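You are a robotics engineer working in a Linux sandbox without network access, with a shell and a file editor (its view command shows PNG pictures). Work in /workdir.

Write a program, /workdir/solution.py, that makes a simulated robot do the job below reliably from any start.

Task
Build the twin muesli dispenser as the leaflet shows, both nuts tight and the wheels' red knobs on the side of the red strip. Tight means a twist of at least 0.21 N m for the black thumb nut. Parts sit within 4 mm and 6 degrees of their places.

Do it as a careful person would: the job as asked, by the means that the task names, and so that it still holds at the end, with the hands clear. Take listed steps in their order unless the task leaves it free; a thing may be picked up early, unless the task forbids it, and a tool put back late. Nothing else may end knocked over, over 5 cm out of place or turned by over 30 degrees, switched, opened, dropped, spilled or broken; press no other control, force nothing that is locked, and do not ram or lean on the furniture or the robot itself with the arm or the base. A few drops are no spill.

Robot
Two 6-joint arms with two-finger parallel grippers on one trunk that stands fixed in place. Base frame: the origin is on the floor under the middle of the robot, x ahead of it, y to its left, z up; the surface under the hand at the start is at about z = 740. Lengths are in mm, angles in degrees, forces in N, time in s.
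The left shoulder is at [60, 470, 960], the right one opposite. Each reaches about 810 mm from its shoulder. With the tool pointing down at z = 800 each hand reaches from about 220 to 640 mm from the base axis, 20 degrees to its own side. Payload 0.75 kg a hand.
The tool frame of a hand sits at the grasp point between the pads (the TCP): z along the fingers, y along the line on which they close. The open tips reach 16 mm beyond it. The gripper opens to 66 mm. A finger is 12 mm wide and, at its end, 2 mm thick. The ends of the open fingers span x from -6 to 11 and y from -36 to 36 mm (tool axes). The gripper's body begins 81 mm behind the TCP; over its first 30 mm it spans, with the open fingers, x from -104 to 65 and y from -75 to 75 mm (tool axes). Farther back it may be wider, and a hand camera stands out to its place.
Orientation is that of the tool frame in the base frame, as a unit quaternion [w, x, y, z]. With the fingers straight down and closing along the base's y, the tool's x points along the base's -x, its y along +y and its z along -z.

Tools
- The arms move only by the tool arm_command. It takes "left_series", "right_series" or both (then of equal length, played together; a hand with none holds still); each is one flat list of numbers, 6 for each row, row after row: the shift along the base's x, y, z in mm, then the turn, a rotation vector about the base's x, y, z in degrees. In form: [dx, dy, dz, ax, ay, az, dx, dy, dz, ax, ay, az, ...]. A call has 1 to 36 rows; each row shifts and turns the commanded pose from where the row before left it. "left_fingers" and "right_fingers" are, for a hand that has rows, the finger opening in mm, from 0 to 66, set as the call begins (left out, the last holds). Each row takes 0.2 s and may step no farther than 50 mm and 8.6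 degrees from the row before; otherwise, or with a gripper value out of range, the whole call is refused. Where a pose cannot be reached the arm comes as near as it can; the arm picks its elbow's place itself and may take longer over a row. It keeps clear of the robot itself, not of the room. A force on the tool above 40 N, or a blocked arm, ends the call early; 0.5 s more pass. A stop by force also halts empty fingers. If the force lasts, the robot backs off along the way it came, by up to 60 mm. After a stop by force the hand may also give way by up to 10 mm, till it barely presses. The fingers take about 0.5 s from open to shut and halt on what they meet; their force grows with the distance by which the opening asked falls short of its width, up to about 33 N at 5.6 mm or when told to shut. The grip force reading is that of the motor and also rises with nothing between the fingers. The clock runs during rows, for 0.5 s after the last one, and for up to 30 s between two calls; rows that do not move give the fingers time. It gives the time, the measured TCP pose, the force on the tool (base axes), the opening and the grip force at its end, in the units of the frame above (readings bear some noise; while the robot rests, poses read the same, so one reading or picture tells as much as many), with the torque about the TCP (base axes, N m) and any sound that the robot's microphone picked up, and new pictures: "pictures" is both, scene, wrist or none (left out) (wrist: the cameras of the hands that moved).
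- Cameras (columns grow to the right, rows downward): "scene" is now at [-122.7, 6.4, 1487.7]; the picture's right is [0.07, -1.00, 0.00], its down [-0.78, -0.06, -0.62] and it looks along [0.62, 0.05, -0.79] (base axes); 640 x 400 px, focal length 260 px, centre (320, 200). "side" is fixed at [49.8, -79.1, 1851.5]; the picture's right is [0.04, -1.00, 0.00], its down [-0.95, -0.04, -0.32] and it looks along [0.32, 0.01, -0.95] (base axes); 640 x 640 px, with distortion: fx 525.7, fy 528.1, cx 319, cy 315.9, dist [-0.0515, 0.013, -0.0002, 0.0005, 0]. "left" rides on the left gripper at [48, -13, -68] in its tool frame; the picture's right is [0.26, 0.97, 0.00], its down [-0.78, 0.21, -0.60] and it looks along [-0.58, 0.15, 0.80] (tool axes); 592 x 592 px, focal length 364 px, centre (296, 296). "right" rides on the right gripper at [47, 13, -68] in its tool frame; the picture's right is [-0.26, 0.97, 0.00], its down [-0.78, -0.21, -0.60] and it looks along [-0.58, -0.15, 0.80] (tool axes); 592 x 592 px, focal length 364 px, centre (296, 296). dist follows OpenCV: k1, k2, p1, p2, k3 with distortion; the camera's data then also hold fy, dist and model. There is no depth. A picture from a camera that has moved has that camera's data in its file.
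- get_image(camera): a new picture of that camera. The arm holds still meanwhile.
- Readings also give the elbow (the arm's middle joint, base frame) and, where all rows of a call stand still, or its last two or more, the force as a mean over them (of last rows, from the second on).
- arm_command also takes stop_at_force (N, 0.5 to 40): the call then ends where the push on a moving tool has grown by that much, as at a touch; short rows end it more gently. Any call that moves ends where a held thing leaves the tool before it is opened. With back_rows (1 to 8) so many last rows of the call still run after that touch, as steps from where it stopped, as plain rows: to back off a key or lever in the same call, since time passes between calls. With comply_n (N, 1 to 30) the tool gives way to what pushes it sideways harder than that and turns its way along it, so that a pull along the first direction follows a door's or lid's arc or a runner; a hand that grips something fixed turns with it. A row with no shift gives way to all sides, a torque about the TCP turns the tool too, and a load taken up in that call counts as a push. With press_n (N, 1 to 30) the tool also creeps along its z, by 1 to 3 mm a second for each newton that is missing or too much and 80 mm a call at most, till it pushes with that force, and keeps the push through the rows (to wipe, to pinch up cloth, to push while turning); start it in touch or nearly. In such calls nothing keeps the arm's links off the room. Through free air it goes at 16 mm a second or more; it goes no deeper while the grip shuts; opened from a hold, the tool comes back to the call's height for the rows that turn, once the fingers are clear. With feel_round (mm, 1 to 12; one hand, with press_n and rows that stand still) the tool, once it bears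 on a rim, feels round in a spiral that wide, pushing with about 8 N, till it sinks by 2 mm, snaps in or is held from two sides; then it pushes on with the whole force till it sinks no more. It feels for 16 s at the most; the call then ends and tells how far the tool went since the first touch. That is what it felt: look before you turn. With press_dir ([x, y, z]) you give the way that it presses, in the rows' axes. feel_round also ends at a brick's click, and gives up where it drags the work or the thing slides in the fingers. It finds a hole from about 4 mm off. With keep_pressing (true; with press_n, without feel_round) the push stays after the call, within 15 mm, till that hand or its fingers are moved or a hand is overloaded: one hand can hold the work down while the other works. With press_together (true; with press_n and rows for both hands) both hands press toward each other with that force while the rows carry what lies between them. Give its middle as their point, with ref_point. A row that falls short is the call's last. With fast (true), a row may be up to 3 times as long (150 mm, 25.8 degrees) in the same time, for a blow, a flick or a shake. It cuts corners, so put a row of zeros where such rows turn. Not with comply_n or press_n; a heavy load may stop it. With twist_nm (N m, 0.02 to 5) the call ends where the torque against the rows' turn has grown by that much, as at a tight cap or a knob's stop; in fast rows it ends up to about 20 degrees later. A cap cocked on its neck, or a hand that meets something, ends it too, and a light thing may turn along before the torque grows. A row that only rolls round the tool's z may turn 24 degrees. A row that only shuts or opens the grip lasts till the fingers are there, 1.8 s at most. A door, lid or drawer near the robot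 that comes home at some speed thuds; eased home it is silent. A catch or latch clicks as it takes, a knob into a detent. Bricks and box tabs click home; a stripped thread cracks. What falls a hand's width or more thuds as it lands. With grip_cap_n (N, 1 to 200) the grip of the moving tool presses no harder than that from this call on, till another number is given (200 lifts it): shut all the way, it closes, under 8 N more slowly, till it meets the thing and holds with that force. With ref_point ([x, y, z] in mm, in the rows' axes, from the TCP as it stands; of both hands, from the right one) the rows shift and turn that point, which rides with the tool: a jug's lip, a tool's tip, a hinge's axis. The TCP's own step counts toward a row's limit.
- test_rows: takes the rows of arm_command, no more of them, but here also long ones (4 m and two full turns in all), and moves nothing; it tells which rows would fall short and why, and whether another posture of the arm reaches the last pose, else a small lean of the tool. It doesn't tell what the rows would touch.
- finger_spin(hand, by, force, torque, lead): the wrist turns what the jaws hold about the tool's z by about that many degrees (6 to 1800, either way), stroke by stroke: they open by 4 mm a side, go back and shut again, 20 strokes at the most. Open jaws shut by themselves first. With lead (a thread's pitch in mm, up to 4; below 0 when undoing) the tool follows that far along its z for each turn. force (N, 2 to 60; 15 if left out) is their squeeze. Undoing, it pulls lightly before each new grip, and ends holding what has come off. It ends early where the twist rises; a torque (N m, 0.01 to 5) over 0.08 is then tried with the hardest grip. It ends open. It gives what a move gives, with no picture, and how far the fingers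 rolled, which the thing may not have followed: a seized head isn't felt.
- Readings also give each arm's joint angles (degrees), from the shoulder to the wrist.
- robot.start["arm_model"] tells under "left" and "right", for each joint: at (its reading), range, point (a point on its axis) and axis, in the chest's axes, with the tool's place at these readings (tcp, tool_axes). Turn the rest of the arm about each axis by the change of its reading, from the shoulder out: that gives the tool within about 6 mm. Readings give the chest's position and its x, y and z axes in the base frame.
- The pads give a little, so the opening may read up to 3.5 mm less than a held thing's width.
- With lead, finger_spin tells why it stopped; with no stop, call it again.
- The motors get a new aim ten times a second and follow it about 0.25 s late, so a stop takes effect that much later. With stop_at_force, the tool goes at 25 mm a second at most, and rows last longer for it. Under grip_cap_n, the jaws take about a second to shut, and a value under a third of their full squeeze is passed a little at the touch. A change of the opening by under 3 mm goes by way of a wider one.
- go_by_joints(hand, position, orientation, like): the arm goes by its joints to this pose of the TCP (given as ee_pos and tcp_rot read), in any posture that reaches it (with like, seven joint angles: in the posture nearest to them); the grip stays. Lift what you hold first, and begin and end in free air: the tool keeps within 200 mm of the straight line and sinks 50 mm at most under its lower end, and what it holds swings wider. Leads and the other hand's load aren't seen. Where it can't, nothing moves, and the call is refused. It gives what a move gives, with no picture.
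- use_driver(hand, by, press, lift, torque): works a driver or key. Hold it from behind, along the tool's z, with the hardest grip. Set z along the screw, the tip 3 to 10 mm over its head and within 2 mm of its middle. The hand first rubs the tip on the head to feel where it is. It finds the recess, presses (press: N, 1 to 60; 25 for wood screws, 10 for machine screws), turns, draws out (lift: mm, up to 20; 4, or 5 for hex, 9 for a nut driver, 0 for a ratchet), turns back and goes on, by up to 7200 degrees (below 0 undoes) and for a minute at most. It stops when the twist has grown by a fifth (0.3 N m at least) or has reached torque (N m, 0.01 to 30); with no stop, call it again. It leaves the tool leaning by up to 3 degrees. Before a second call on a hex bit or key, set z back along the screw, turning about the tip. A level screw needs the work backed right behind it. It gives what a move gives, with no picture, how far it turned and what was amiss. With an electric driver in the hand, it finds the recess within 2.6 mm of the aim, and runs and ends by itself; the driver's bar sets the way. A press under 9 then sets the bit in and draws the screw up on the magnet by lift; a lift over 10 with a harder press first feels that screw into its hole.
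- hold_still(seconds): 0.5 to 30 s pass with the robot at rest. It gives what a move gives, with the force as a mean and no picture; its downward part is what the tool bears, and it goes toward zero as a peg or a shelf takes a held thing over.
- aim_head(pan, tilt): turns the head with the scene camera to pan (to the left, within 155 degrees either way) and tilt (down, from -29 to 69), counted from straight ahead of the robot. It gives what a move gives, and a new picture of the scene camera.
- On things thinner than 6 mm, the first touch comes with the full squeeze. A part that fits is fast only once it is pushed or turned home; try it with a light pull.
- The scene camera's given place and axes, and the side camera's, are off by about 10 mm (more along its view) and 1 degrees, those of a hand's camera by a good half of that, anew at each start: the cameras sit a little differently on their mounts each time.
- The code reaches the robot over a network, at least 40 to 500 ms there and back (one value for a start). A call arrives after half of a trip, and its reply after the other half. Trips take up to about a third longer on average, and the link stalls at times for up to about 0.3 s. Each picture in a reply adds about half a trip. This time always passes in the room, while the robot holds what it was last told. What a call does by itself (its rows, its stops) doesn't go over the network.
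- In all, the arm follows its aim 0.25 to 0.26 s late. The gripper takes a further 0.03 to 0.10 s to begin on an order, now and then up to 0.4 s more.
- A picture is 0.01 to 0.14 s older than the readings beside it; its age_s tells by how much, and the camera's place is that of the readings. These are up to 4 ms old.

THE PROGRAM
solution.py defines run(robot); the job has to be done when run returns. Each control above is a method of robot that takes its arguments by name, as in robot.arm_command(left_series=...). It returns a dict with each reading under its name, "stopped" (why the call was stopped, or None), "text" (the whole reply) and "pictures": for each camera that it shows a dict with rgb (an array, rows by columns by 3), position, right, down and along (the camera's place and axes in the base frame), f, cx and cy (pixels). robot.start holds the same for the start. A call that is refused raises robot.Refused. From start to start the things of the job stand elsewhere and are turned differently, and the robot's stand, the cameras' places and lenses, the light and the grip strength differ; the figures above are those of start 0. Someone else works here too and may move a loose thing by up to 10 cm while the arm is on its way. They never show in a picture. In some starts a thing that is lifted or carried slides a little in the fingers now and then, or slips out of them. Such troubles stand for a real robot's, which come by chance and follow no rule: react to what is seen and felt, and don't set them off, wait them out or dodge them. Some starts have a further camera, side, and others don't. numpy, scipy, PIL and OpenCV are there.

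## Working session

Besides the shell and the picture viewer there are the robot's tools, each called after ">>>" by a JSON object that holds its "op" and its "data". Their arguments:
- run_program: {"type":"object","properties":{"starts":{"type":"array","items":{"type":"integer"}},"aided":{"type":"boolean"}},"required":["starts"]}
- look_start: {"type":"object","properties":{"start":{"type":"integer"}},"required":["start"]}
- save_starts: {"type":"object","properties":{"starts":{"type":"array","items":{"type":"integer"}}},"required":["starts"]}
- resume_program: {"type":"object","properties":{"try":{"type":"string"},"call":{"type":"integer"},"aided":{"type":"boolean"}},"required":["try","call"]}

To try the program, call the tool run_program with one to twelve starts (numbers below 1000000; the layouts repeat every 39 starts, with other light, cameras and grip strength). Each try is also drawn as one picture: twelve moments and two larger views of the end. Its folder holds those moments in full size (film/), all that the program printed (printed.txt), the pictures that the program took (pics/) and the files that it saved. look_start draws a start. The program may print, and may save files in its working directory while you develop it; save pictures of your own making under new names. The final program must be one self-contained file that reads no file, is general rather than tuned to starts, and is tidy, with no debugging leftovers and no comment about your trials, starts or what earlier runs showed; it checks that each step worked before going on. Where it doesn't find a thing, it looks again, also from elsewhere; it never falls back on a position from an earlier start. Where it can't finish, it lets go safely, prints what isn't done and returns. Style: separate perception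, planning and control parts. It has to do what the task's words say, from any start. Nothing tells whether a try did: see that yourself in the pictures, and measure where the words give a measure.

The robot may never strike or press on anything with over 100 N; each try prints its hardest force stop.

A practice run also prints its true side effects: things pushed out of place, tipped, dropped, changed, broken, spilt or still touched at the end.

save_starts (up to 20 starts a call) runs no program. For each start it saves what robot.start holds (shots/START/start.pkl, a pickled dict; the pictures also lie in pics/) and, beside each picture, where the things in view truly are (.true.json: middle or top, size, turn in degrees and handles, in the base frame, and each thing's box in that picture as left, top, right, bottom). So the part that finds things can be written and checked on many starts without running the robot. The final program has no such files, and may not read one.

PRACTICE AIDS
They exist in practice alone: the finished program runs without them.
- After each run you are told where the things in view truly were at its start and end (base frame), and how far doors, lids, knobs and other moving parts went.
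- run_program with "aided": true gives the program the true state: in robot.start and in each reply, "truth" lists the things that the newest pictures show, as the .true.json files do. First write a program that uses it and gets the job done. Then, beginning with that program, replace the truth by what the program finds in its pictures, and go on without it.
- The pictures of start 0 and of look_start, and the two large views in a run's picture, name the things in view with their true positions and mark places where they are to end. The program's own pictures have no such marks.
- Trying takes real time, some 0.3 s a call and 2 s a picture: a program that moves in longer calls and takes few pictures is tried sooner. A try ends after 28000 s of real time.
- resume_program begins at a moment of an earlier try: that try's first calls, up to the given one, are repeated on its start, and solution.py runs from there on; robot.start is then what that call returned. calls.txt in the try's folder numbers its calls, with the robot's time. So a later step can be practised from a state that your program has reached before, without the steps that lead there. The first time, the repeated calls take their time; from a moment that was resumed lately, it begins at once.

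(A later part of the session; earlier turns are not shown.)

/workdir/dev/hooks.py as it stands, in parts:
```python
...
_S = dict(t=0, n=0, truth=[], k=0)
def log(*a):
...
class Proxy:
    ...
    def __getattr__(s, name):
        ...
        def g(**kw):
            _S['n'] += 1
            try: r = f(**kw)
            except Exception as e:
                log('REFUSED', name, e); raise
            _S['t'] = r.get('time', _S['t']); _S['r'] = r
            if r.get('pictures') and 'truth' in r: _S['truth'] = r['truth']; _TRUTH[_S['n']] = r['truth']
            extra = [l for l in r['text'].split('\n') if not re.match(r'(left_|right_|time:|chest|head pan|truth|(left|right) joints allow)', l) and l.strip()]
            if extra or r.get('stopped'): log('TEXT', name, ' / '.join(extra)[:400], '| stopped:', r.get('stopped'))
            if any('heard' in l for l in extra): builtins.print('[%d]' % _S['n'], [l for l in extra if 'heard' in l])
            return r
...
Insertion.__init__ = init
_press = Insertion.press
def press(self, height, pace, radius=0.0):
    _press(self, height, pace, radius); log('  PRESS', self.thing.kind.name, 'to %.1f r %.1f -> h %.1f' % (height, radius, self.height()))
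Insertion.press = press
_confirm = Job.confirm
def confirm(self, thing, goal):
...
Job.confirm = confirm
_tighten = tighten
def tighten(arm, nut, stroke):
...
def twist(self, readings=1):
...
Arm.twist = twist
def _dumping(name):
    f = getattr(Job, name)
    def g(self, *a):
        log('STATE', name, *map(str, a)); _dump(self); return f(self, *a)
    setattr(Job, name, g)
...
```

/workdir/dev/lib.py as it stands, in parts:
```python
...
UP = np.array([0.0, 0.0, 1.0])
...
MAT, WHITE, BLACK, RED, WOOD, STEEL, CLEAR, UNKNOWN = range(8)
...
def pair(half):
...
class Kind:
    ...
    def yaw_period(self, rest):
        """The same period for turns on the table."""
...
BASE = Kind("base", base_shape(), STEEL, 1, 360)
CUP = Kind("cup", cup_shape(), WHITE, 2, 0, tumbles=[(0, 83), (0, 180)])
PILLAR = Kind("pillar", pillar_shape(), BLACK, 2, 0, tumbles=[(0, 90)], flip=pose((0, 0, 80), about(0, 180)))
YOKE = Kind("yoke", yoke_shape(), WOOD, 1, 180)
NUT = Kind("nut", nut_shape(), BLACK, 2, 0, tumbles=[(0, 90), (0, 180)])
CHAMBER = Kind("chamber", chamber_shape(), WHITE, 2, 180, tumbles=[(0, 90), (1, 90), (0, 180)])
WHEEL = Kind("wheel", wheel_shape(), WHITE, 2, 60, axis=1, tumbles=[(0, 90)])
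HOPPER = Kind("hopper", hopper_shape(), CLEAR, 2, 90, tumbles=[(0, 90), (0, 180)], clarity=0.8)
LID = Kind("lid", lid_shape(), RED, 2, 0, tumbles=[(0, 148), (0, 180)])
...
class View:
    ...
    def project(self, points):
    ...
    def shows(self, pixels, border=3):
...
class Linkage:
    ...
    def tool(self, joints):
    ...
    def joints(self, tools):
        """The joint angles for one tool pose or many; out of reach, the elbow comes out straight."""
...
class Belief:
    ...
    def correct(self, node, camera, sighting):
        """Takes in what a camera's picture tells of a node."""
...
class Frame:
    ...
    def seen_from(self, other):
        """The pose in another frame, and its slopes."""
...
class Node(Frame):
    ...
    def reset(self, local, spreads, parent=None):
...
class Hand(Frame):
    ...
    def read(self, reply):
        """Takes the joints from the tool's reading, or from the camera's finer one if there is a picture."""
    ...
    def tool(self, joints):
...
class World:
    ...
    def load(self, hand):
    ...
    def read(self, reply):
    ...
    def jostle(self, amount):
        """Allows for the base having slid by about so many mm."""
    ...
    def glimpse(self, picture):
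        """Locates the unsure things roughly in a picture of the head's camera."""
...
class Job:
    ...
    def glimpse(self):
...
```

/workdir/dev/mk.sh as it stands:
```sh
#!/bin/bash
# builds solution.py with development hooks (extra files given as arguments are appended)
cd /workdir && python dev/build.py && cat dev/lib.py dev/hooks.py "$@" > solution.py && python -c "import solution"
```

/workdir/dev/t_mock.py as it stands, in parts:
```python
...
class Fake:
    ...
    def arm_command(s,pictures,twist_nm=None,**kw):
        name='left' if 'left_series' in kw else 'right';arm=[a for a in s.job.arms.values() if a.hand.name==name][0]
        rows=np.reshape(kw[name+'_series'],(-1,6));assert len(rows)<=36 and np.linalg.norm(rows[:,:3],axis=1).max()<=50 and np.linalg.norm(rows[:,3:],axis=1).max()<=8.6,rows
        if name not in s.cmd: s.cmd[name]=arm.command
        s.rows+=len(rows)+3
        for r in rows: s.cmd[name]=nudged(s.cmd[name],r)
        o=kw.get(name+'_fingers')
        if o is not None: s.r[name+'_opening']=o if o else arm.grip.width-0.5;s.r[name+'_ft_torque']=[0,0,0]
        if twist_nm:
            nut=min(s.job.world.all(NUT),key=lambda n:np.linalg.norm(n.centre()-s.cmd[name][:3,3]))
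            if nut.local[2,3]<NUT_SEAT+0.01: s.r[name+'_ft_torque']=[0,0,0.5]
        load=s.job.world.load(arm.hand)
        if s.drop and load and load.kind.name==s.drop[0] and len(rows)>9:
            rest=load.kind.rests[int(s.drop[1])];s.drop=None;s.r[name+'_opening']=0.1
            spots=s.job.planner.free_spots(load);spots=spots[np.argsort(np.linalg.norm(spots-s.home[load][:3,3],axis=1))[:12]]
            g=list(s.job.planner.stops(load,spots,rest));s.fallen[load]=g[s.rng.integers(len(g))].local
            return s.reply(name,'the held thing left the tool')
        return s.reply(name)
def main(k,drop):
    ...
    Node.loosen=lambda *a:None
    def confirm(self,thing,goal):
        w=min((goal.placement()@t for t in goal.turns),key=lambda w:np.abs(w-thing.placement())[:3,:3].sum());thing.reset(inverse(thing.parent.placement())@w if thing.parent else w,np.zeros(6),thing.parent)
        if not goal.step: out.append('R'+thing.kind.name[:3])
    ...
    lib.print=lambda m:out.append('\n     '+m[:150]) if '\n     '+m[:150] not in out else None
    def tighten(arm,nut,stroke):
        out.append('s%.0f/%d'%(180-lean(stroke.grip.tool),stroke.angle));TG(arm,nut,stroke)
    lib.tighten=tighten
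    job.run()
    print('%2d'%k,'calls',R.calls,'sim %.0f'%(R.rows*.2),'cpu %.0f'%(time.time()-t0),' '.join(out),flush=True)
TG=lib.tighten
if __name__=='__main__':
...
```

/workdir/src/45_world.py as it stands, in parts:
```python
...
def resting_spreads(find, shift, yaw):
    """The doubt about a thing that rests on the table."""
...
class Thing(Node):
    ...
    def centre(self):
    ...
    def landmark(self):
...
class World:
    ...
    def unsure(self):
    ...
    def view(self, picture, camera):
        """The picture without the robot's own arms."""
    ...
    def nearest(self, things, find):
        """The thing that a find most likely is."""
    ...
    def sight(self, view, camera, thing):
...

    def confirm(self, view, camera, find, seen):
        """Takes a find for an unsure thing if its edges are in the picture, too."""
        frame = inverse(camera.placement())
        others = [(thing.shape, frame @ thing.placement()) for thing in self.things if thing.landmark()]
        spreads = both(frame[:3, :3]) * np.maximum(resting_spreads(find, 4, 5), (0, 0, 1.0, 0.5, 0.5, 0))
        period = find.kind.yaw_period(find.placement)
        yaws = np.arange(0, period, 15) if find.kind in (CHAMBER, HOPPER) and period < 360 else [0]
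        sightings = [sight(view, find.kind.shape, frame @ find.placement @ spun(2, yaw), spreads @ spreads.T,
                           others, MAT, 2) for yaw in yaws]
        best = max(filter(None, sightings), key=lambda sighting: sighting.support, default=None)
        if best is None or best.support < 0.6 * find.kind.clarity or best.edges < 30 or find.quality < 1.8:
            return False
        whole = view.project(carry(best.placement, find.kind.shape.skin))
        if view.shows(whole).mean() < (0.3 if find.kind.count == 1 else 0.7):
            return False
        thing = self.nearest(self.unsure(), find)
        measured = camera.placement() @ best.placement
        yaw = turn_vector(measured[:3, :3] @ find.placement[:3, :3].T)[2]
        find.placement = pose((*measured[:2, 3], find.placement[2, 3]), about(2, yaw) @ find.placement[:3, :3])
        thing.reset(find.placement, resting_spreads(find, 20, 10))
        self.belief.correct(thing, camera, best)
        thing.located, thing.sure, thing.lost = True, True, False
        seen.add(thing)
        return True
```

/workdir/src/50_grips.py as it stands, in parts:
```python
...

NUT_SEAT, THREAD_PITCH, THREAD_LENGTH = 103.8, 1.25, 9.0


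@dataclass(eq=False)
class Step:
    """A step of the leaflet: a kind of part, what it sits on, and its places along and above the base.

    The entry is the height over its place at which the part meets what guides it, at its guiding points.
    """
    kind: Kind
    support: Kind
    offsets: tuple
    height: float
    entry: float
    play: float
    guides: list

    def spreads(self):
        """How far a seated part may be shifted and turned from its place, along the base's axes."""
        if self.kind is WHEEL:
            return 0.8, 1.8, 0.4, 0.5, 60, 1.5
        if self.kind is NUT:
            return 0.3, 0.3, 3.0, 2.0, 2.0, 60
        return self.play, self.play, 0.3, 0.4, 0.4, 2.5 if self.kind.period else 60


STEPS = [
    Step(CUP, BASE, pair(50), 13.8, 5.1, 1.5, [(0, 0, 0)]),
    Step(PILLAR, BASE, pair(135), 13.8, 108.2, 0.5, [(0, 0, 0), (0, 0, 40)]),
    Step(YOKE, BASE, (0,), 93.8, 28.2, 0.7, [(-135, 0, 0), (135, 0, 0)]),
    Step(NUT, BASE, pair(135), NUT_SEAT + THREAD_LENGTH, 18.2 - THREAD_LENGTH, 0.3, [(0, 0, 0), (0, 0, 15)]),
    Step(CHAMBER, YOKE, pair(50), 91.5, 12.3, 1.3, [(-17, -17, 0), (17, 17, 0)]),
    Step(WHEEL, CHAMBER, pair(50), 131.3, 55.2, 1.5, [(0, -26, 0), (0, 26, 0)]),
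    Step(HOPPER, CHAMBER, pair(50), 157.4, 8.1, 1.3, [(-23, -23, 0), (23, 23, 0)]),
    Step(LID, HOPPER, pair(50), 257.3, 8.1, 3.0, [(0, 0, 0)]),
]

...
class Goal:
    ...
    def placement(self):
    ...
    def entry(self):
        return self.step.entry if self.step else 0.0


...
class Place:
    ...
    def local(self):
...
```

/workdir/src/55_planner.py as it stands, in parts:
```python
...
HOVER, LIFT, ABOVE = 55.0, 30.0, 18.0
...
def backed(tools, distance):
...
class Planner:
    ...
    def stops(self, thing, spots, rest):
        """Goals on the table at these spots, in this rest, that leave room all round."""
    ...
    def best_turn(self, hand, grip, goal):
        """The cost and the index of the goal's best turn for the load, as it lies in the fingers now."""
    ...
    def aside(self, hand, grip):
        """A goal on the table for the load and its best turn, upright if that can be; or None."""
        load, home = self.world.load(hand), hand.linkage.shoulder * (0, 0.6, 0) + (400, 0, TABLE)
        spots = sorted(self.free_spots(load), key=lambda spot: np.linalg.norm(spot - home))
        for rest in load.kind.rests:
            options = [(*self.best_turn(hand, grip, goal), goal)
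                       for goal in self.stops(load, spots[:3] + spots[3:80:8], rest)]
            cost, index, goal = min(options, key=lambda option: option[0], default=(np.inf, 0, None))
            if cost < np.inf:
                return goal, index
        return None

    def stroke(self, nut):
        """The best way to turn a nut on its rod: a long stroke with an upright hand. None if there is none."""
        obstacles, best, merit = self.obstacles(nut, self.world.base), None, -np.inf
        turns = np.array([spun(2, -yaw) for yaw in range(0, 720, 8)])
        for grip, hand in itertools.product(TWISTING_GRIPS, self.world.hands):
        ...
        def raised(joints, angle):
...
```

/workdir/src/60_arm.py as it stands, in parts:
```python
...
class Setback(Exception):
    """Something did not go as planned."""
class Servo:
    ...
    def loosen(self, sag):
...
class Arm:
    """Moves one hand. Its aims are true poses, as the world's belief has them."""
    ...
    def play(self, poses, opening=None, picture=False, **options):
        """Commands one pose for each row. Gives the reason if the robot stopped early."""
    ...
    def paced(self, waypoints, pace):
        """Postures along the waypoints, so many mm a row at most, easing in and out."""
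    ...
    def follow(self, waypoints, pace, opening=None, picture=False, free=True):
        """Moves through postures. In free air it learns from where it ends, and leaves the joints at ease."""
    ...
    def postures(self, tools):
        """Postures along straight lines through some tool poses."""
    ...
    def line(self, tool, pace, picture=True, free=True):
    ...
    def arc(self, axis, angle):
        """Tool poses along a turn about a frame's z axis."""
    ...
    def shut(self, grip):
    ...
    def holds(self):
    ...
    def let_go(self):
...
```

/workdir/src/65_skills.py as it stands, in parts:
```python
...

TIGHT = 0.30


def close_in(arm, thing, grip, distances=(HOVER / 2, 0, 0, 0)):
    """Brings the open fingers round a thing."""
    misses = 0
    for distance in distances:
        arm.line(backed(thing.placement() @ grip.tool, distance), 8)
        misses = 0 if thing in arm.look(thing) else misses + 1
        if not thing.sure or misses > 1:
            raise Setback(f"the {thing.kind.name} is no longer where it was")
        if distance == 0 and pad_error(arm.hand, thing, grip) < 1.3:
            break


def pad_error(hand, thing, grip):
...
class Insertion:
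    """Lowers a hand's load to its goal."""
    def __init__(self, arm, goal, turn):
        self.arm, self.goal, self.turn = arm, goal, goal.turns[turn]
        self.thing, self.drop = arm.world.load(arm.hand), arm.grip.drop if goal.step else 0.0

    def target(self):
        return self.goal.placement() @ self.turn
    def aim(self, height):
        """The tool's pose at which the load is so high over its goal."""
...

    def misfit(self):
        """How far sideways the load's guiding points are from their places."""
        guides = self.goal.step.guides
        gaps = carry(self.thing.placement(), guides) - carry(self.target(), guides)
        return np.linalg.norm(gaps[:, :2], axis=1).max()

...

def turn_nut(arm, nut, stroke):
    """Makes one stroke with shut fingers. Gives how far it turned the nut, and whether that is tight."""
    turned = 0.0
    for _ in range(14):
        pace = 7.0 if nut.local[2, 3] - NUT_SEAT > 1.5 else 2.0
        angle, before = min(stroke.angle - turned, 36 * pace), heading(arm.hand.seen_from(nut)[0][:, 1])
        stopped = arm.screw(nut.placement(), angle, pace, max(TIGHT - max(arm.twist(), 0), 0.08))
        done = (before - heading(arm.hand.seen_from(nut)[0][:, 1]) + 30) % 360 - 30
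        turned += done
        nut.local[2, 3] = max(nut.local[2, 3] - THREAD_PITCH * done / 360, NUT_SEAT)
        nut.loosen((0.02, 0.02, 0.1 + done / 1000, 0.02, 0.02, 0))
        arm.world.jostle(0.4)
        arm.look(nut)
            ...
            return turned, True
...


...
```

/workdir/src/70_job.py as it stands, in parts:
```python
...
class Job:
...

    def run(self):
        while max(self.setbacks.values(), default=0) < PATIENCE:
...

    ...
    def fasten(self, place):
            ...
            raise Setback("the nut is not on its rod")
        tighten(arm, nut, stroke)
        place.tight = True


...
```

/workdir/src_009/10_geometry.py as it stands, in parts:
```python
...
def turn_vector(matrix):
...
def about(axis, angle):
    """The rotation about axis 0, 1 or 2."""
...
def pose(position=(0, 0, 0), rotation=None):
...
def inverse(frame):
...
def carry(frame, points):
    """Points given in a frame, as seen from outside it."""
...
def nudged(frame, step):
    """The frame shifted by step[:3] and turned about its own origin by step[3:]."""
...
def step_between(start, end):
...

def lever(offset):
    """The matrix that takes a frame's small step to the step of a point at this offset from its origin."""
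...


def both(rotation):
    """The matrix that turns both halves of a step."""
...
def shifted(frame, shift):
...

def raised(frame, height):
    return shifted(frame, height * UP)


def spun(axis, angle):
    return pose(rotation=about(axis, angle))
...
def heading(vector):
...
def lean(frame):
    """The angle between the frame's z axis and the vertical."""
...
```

```bash
cd /workdir && python - <<'E'
def sub(p,a,b):
    s=open(p).read(); assert s.count(a)==1,(p,a,s.count(a)); open(p,'w').write(s.replace(a,b))
p='src/10_geometry.py'
sub(p,'''def raised(frame, height):
    return shifted(frame, height * UP)


''','')
sub(p,'''def lever(offset):''','''def subdivided(frames, shift, angle):
    """The frames after the first, with more in between so that no step shifts or turns farther than this."""
    path = []
    for start, end in zip(frames, frames[1:]):
        step = step_between(start, end)
        count = math.ceil(max(np.linalg.norm(step[:3]) / shift, np.linalg.norm(step[3:]) / angle, 1))
        path += [nudged(start, step * k / count) for k in range(1, count)] + [end]
    return path


def lever(offset):''')
p='src/50_grips.py'
sub(p,'103.8, 1.25, 9.0','103.8, 1.25, 7.5')
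sub(p,'''    The entry is the height over its place at which the part meets what guides it, at its guiding points.
''','''    The gates are the heights over its place at which the part may catch, at its guiding points.
''')
sub(p,'    entry: float\n','    gates: list\n')
s=open(p).read()
a=s.index('STEPS = ['); b=s.index(']\n\n\n@dataclass(eq=False)\nclass Goal')
s=s[:a]+'''STEPS = [
    Step(CUP, BASE, pair(50), 13.8, [5.1], 1.5, [(0, 0, 0)]),
    Step(PILLAR, BASE, pair(135), 13.8, [108.2], 0.5, [(0, 0, 0), (0, 0, 40)]),
    Step(YOKE, BASE, (0,), 93.8, [28.2, 10.0], 0.7, [(-135, 0, 0), (135, 0, 0)]),
    Step(NUT, BASE, pair(135), NUT_SEAT + THREAD_LENGTH, [18.2 - THREAD_LENGTH], 0.3, [(0, 0, 0), (0, 0, 15)]),
    Step(CHAMBER, YOKE, pair(50), 91.5, [12.3], 1.3, [(-17, -17, 0), (17, 17, 0)]),
    Step(WHEEL, CHAMBER, pair(50), 131.3, [55.2], 1.5, [(0, -26, 0), (0, 26, 0)]),
    Step(HOPPER, CHAMBER, pair(50), 157.4, [8.1], 1.3, [(-23, -23, 0), (23, 23, 0)]),
    Step(LID, HOPPER, pair(50), 257.3, [8.1], 3.0, [(0, 0, 0)]),
'''+s[b:]
s=s.replace("return self.step.entry if self.step else 0.0","return self.step.gates[0] if self.step else 0.0")
open(p,'w').write(s)

p='src/65_skills.py'
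s=open(p).read()
a=s.index('    def misfit(self):'); b=s.index('    def run(self):')
s=s[:a]+'''    def gaps(self):
        """The ways from their places to the load's guiding points."""
        return carry(self.thing.placement(), self.goal.step.guides) - carry(self.target(), self.goal.step.guides)

    def look(self):
        self.arm.look(self.goal.support, self.arm.world.base)

    def hover(self, gate):
        for gap in 7.0, 5.0, 5.0, 4.5:
            self.arm.line(self.aim(gate + gap), 5, free=gate >= self.goal.entry())
            self.look()
            misfit = np.linalg.norm(self.gaps()[:, :2], axis=1).max()
            if misfit < 0.7 + 0.3 * self.goal.step.play and self.height() < gate + 9:
                break

    def press(self, height, pace, by_way_of=()):
        self.arm.follow(self.arm.postures([*by_way_of, self.aim(height)]), pace, picture=True, free=False)
        self.arm.world.jostle(1.0 if by_way_of else 0.3)
        self.look()

    def enter(self, gate):
        """Passes a height at which the load may catch. If it does, lifts it and comes down again in circles."""
        for attempt in range(8):
            radius = min(0.8 * attempt, 2.4)
            self.hover(gate)
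            circles = [shifted(self.aim(gate + 2 - 6 * share), about(2, 1200 * share + 100 * attempt)[0] * radius)
                       for share in np.linspace(0, 1, 25 if attempt else 0)]
            self.press(max(gate - 7, self.bottom), max(radius, 1) if attempt else 2.5, circles)
            if self.gaps()[:, 2].max() < max(gate - 3, self.drop + 2):
                return
        raise Setback(f"the {self.thing.kind.name} does not go in")

    def insert(self):
        for gate in self.goal.step.gates:
            self.enter(gate)
        for attempt in itertools.count():
            if self.height() <= self.drop + 1.2:
                return
            if attempt > 5:
                raise Setback(f"the {self.thing.kind.name} does not go home")
            if attempt % 2 and self.gaps()[:, 2].max() > self.drop + 3:
                self.enter(self.gaps()[:, 2].max())
            else:
                self.press(self.bottom - 0.7 * attempt, 6)

    def set_down(self):
        self.arm.line(self.aim(5), 6)
        self.look()
        for depth in 1.5, 3.0, 4.5:
            self.press(-depth, 3)
            if self.height() < 1.0:
                break

'''+s[b:]
s=s.replace('''arm.grip.drop if goal.step else 0.0
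''','''arm.grip.drop if goal.step else 0.0
        self.bottom = self.drop or -2.5
''')
s=s.replace("TIGHT = 0.30","TIGHT = 0.33")
a=s.index('def turn_nut(')
s=s[:a]+'''class Tightening:
    """Runs a nut down its rod, stroke by stroke, till it is tight."""

    def __init__(self, arm, nut, stroke):
        self.arm, self.nut, self.stroke = arm, nut, stroke
        self.twists, self.resisted = [0.0] * 12, False

    def height(self):
        return self.nut.local[2, 3] - NUT_SEAT

    def yaw(self):
        return heading(self.arm.hand.seen_from(self.nut)[0][:, 1])

    def tight(self):
        return np.mean(self.twists[-3:]) > TIGHT or np.mean(self.twists[-12:]) > 0.8 * TIGHT

    def look(self):
        self.arm.world.jostle(0.4)
        self.arm.look(self.nut)

    def turn(self, room):
        """Turns the nut briskly while it is far from its seat, else by a few degrees. Gives how far it went."""
        free, before, axis = 360 * (self.height() - 0.45) / THREAD_PITCH, self.yaw(), self.nut.placement()
        if free > 20 and not self.resisted:
            self.resisted = self.arm.screw(axis, min(free, room, 250), picture=True, twist_nm=TIGHT)
        else:
            self.arm.screw(axis, 4 if self.twists[-1] > 0.15 else 10)
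        self.twists.append(self.arm.twist())
        turned = (before - self.yaw() + 30) % 360 - 30
        self.nut.local[2, 3] = max(self.nut.local[2, 3] - THREAD_PITCH * turned / 360, NUT_SEAT)
        self.nut.loosen((0.02, 0.02, 0.02 + turned / 1500, 0.02, 0.02, 0))
        if self.arm.picture is not None:
            self.look()
        return turned

    def make_stroke(self):
        turned = 0.0
        self.arm.shut(self.stroke.grip)
        self.look()
        for _ in range(40):
            turned += self.turn(self.stroke.angle - turned)
            if self.tight() or turned > self.stroke.angle - 8 or not self.arm.holds():
                break
        self.arm.let_go()
        return turned

    def run(self):
        arm, nut, grip = self.arm, self.nut, self.stroke.grip
        close_in(arm, nut, grip)
        for _ in range(math.ceil(360 * (self.height() / THREAD_PITCH + 1.5) / (self.stroke.angle - 8))):
            turned = self.make_stroke()
            if self.tight():
                break
            path = arm.arc(nut.placement(), turned)[:-1] + [nut.placement() @ grip.tool]
            arm.follow(arm.postures(path), 21, picture=True)
            self.look()
            if pad_error(arm.hand, nut, grip) > 2.2:
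                close_in(arm, nut, grip, (0, 0, 0), 2.2)
        arm.line(backed(arm.hand.placement(), HOVER / 2), 8)
        self.look()
        if not self.tight() or self.height() > 1.5:
            raise Setback("the nut does not get tight")


'''
s=s.replace("distances=(HOVER / 2, 0, 0, 0)):","distances=(HOVER / 2, 0, 0, 0), tolerance=1.3):").replace("pad_error(arm.hand, thing, grip) < 1.3","pad_error(arm.hand, thing, grip) < tolerance")
open(p,'w').write(s)
sub('src/70_job.py',"tighten(arm, nut, stroke)","Tightening(arm, nut, stroke).run()")

p='src/55_planner.py'
sub(p,'''        for rest in load.kind.rests:
            options = [(*self.best_turn(hand, grip, goal), goal)
                       for goal in self.stops(load, spots[:3] + spots[3:80:8], rest)]
            cost, index, goal = min(options, key=lambda option: option[0], default=(np.inf, 0, None))
            if cost < np.inf:
                return goal, index
        return None
''','''        for rest in load.kind.rests:
            best, least = None, np.inf
            for count, goal in enumerate(self.stops(load, spots[::5] + spots, rest)):
                cost, index = self.best_turn(hand, grip, goal)
                if cost < least:
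                    best, least = (goal, index), cost
                if least < count / 4 or count > 400:
                    break
            if best:
                return best
        return None
''')

p='dev/hooks.py'
s=open(p).read()
a=s.index('_press = Insertion.press'); b=s.index('_confirm = Job.confirm')
s=s[:a]+'''_press = Insertion.press
def press(self, height, pace, by_way_of=()):
    _press(self, height, pace, by_way_of); log('  PRESS', self.thing.kind.name, 'to %.1f %s -> h %.1f' % (height, 'circles' if by_way_of else '', self.height()), self.gaps()[:, 2] if self.goal.step else '')
Insertion.press = press
'''+s[b:]
a=s.index('_tighten = tighten'); b=s.index('def _dumping')
s=s[:a]+'''_tighten = Tightening.run
def tighten(self):
    arm, nut, stroke = self.arm, self.nut, self.stroke
    _S.update(thing=nut, grip=stroke.grip, goal=None); log('TIGHTEN', arm.hand.name, 'tilt %.0f' % (180 - lean(stroke.grip.tool)), 'angle', stroke.angle, 'q', arm.hand.joints)
    _tighten(self); _S.update(thing=None); builtins.print('[%d] twists' % _S['n'], ' '.join('%.2f' % t for t in self.twists[-4:]))
Tightening.run = tighten
_screw = Arm.screw
def screw(self, axis, angle, **kw):
    q = self.hand.joints
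    if _S.get('yaws') and self.twist() > 0.1: kw['picture'] = True
    r = _screw(self, axis, angle, **kw)
    yaw = [t['yaw'] for t in _S['truth'] if 'nut' in t['name'] and np.linalg.norm(np.array(t['centre']) - axis[:3, 3]) < 50] if kw.get('picture') else ''
    log('  SCREW %.0f -> roll %.1f twist %.2f' % (angle, self.hand.joints[5] - q[5], self.twist()), 'op', self.hand.opening, yaw)
    return r
Arm.screw = screw
_print = print
def print(m):
    if m.startswith('Not done'): m = m[:60] + '...'
    if _S.get('last') != m: _print(m[:110])
    _S['last'] = m
class Overtime(BaseException): pass
_S['limit'] = 2100
'''+s[b:]
s=s.replace("            _S['n'] += 1\n","            _S['n'] += 1\n            if _S['t'] > _S['limit']: raise Overtime()\n")
s=s.replace("except Exception as e:\n        log('EXC'","except (Exception, Overtime) as e:\n        log('EXC'")
open(p,'w').write(s)

p='dev/t_mock.py'
s=open(p).read()
s=s.replace("if twist_nm:\n","if s.r[name+'_opening']<30 and arm.grip and not s.job.world.load(arm.hand):\n")
s=s.replace("if nut.local[2,3]<NUT_SEAT+0.01:","if nut.parent and nut.local[2,3]<NUT_SEAT+0.01:")
s=s.replace("""    def tighten(arm,nut,stroke):
        out.append('s%.0f/%d'%(180-lean(stroke.grip.tool),stroke.angle));TG(arm,nut,stroke)
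    lib.tighten=tighten""","""    def tighten(self):
        out.append('s%.0f/%d'%(180-lean(self.stroke.grip.tool),self.stroke.angle));TG(self)
    Tightening.run=tighten""").replace("TG=lib.tighten","TG=Tightening.run")
open(p,'w').write(s)
E
grep -n "wrapped\|raised(" src/*.py | head; export OMP_NUM_THREADS=1; python dev/build.py; cd dev; (python t_mock.py 0 &  python t_mock.py drop=cup:1 2; wait)
```

```text
src/10_geometry.py:99:def wrapped(angle, period=360.0):
src/55_planner.py:308:        def raised(joints, angle):
src/55_planner.py:316:            path = [start, raised(start, first), raised(end, last), end]
src/55_planner.py:320:            vias = [raised(joints + self.random.normal(0, (7, 5, 12, 12, 12, 15)), self.random.uniform(0, 35))
 0 calls 480 sim 994 cpu 37 s0/288 s0/288 
     The dispenser is built.
 2 calls 502 sim 1066 cpu 56 
     Setback: the left arm was stopped (the held thing left the tool). s0/288 s0/288 
     The dispenser is built.
```

```bash
cd /workdir && python - <<'E'
def sub(p,a,b):
    s=open(p).read(); assert s.count(a)==1,(p,a,s.count(a)); open(p,'w').write(s.replace(a,b))
p='src/10_geometry.py'
s=open(p).read(); a=s.index('def wrapped'); open(p,'w').write(s[:a])
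p='src/45_world.py'
s=open(p).read(); a=s.index('    def confirm(self')
s=s[:a]+'''    def confirm(self, view, camera, find, seen):
        """Takes a find for an unsure thing if its edges are in the picture, too. A lost thing may lean."""
        kind, thing, frame = find.kind, self.nearest(self.unsure(), find), inverse(camera.placement())
        others = [(other.shape, frame @ other.placement()) for other in self.things if other.landmark()]

        def best_sighting(spreads, yaws, tries):
            spreads = both(frame[:3, :3]) * spreads
            sightings = [sight(view, kind.shape, frame @ find.placement @ spun(2, yaw), spreads @ spreads.T,
                               others, MAT, tries) for yaw in yaws]
            sightings = [sighting for sighting in sightings if sighting and sighting.edges >= 30]
            best = max(sightings, key=lambda sighting: sighting.support, default=None)
            return best, best.support / kind.clarity if best else 0.0

        period = kind.yaw_period(find.placement)
        yaws = np.arange(0, period, 15) if kind in (CHAMBER, HOPPER) and period < 360 else [0]
        best, support = best_sighting(np.maximum(resting_spreads(find, 4, 5), (0, 0, 1.0, 0.5, 0.5, 0)), yaws, 2)
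        leans = False
        if thing.lost and support < 0.8:
            leaning, more = best_sighting(np.array([6, 6, 8, 8, 8, 8]), yaws[::2], 6)
            if more > max(support + 0.1, 0.7):
                best, support, leans = leaning, more, True
        if support < 0.6 or find.quality < (1.2 if support > 0.75 and thing.lost else 1.8):
            return False
        if view.shows(view.project(carry(best.placement, kind.shape.skin))).mean() < (0.3 if kind.count == 1 else 0.7):
            return False
        measured = camera.placement() @ best.placement
        yaw = turn_vector(measured[:3, :3] @ find.placement[:3, :3].T)[2]
        upright = pose((*measured[:2, 3], find.placement[2, 3]), about(2, yaw) @ find.placement[:3, :3])
        find.placement = measured if leans else upright
        thing.reset(find.placement, (20, 20, 20, 10, 10, 10) if leans else resting_spreads(find, 20, 10))
        self.belief.correct(thing, camera, best)
        thing.located, thing.sure, thing.lost = True, True, False
        seen.add(thing)
        return True


'''
open(p,'w').write(s)
E
cat > dev/force.py <<'E'

# forced drops: FORCE maps a start's key to {(kind name, nth carry to the dispenser)}
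_follow = Arm.follow
def follow(self, waypoints, pace, opening=None, picture=False, free=True):
    load = self.world.load(self.hand)
    if '_plan' not in _S:
        key = tuple(np.rint(self.robot.start['left_ee_pos']).astype(int).tolist())
        _S['_plan'] = dict(FORCE.get(KEYS.get(key), {})); _S['_carried'] = collections.Counter(); _S['_rng'] = np.random.default_rng([abs(k) for k in key] + [SEED])
    if load and self.grip and pace == 30:
        name = load.kind.name; _S['_carried'][name] += 1
        if _S['_carried'][name] in _S['_plan'].get(name, ()):
            commands, ways = self.servo.commands(self.hand.joints, self.paced(waypoints, pace))
            poses = [self.linkage.tool(j) for j in commands]; k = max(1, int(_S['_rng'].uniform(0.0, 0.85) * len(poses)))
            self.play(poses[:k]); log('FORCED DROP', name, 'at row', k, 'of', len(poses), load.centre()); builtins.print('[%d] FORCED' % _S['n'], name, k, len(poses))
            self.play(poses[k:k + 3] or [self.command], opening=min(66, self.grip.width + 12)); self.play([self.command] * 3, opening=0)
            raise Setback('forced drop')
    return _follow(self, waypoints, pace, opening, picture, free)
Arm.follow = follow
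E
python - <<'E'
import pickle,numpy as np
K={tuple(np.rint(pickle.load(open(f'/workdir/shots/{k}/start.pkl','rb'))['left_ee_pos']).astype(int).tolist()):k for k in range(29)}
assert len(K)==29
open('/workdir/dev/keys.py','w').write('\nKEYS = %r\n'%K)
E
cat > tmp/few.py <<'E'

PATIENCE = 4; SEED = 1; _S['yaws'] = True
B = dict(chamber=[2], wheel=[2], hopper=[2], lid=[2]); C = dict(wheel=[2], hopper=[2], lid=[2]); D = dict(hopper=[1], lid=[1])
FORCE = {4: B, 7: B, 8: C, 16: C, 20: D, 23: D}
E
export OMP_NUM_THREADS=1; dev/mk.sh dev/keys.py dev/force.py tmp/few.py; cd dev; cat util.py; timeout 200 python t_mock.py 3
```

```text
import pickle,glob,sys,time
from lib import *
np.set_printoptions(linewidth=200,suppress=True,precision=2)
NAMES={'dispenser base':BASE,'wooden yoke':YOKE,'portion cup':CUP,'black pillar':PILLAR,'wheel chamber':CHAMBER,'paddle wheel':WHEEL,'clear hopper':HOPPER,'hopper lid':LID,'black thumb nut':NUT}
def truth_pose(t):
    n=NAMES[t['name']].name;T=pose((*t['centre'][:2],740),about(2,t['yaw']))
    return T@pose({'wheel':(0,10,18.4),'base':(0,.7,0)}.get(n,(0,0,0)))
def report(W,truth):
    out=[]
    for th in W.things:
        c=[truth_pose(t) for t in truth if NAMES[t['name']] is th.kind]
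        if not c: continue
        if not th.located: out.append(th.kind.name+':NONE');continue
        P=th.placement();T=min(c,key=lambda T:np.linalg.norm((T-P)[:2,3]));p=th.kind.yaw_period(np.eye(4))
        B=[truth_pose(t) for t in truth if t['name']=='dispenser base'][0];off=(W.base.placement()-B)[:2,3]
        d=np.linalg.norm((P-T)[:2,3]-off);e=wrapped(heading(P[:,0])-heading(T[:,0]),p) if p else 0
        if not th.sure or d>5 or abs(e)>3: out.append('%s%s %.0f/%.0f°'%('' if th.sure else '?',th.kind.name,d,e))
    return out
 3 calls 482 sim 1005 cpu 33 s0/288 s0/288 
     The dispenser is built.
```

```bash
cd /workdir/dev && export OMP_NUM_THREADS=1 && cat >> util.py <<'E'
def wrapped(a,p=360.): return (a+p/2)%p-p/2
E
python - <<'E'
from util import *
start=pickle.load(open('/workdir/shots/4/start.pkl','rb'))
W=World(start); W.glimpse(start['pictures']['scene'])
for t in W.unsure(): t.lost=True
for h in W.hands:
    t0=time.time(); seen=W.look(h,start['pictures'][h.name]); print([(t.kind.name,t.centre().round(),round(lean(t.local))) for t in seen],time.time()-t0)
E
```

```text
[('nut', array([485., 238., 749.]), 180), ('chamber', array([700.,  53., 768.]), 90), ('yoke', array([288., -23., 745.]), 0), ('cup', array([586., 152., 761.]), 0), ('nut', array([554., -76., 755.]), 90), ('base', array([439.,  21., 800.]), 0), ('wheel', array([320., 202., 759.]), 0), ('chamber', array([563.,  37., 777.]), 0)] 23.221508502960205
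[('cup', array([ 401., -238.,  761.]), 0), ('lid', array([ 355., -511.,  756.]), 0), ('yoke', array([288., -24., 745.]), 0), ('pillar', array([569., -69., 751.]), 98), ('wheel', array([ 295., -334.,  759.]), 0), ('base', array([439.,  21., 800.]), 0), ('pillar', array([ 576., -177.,  780.]), 0)] 14.139160633087158
```

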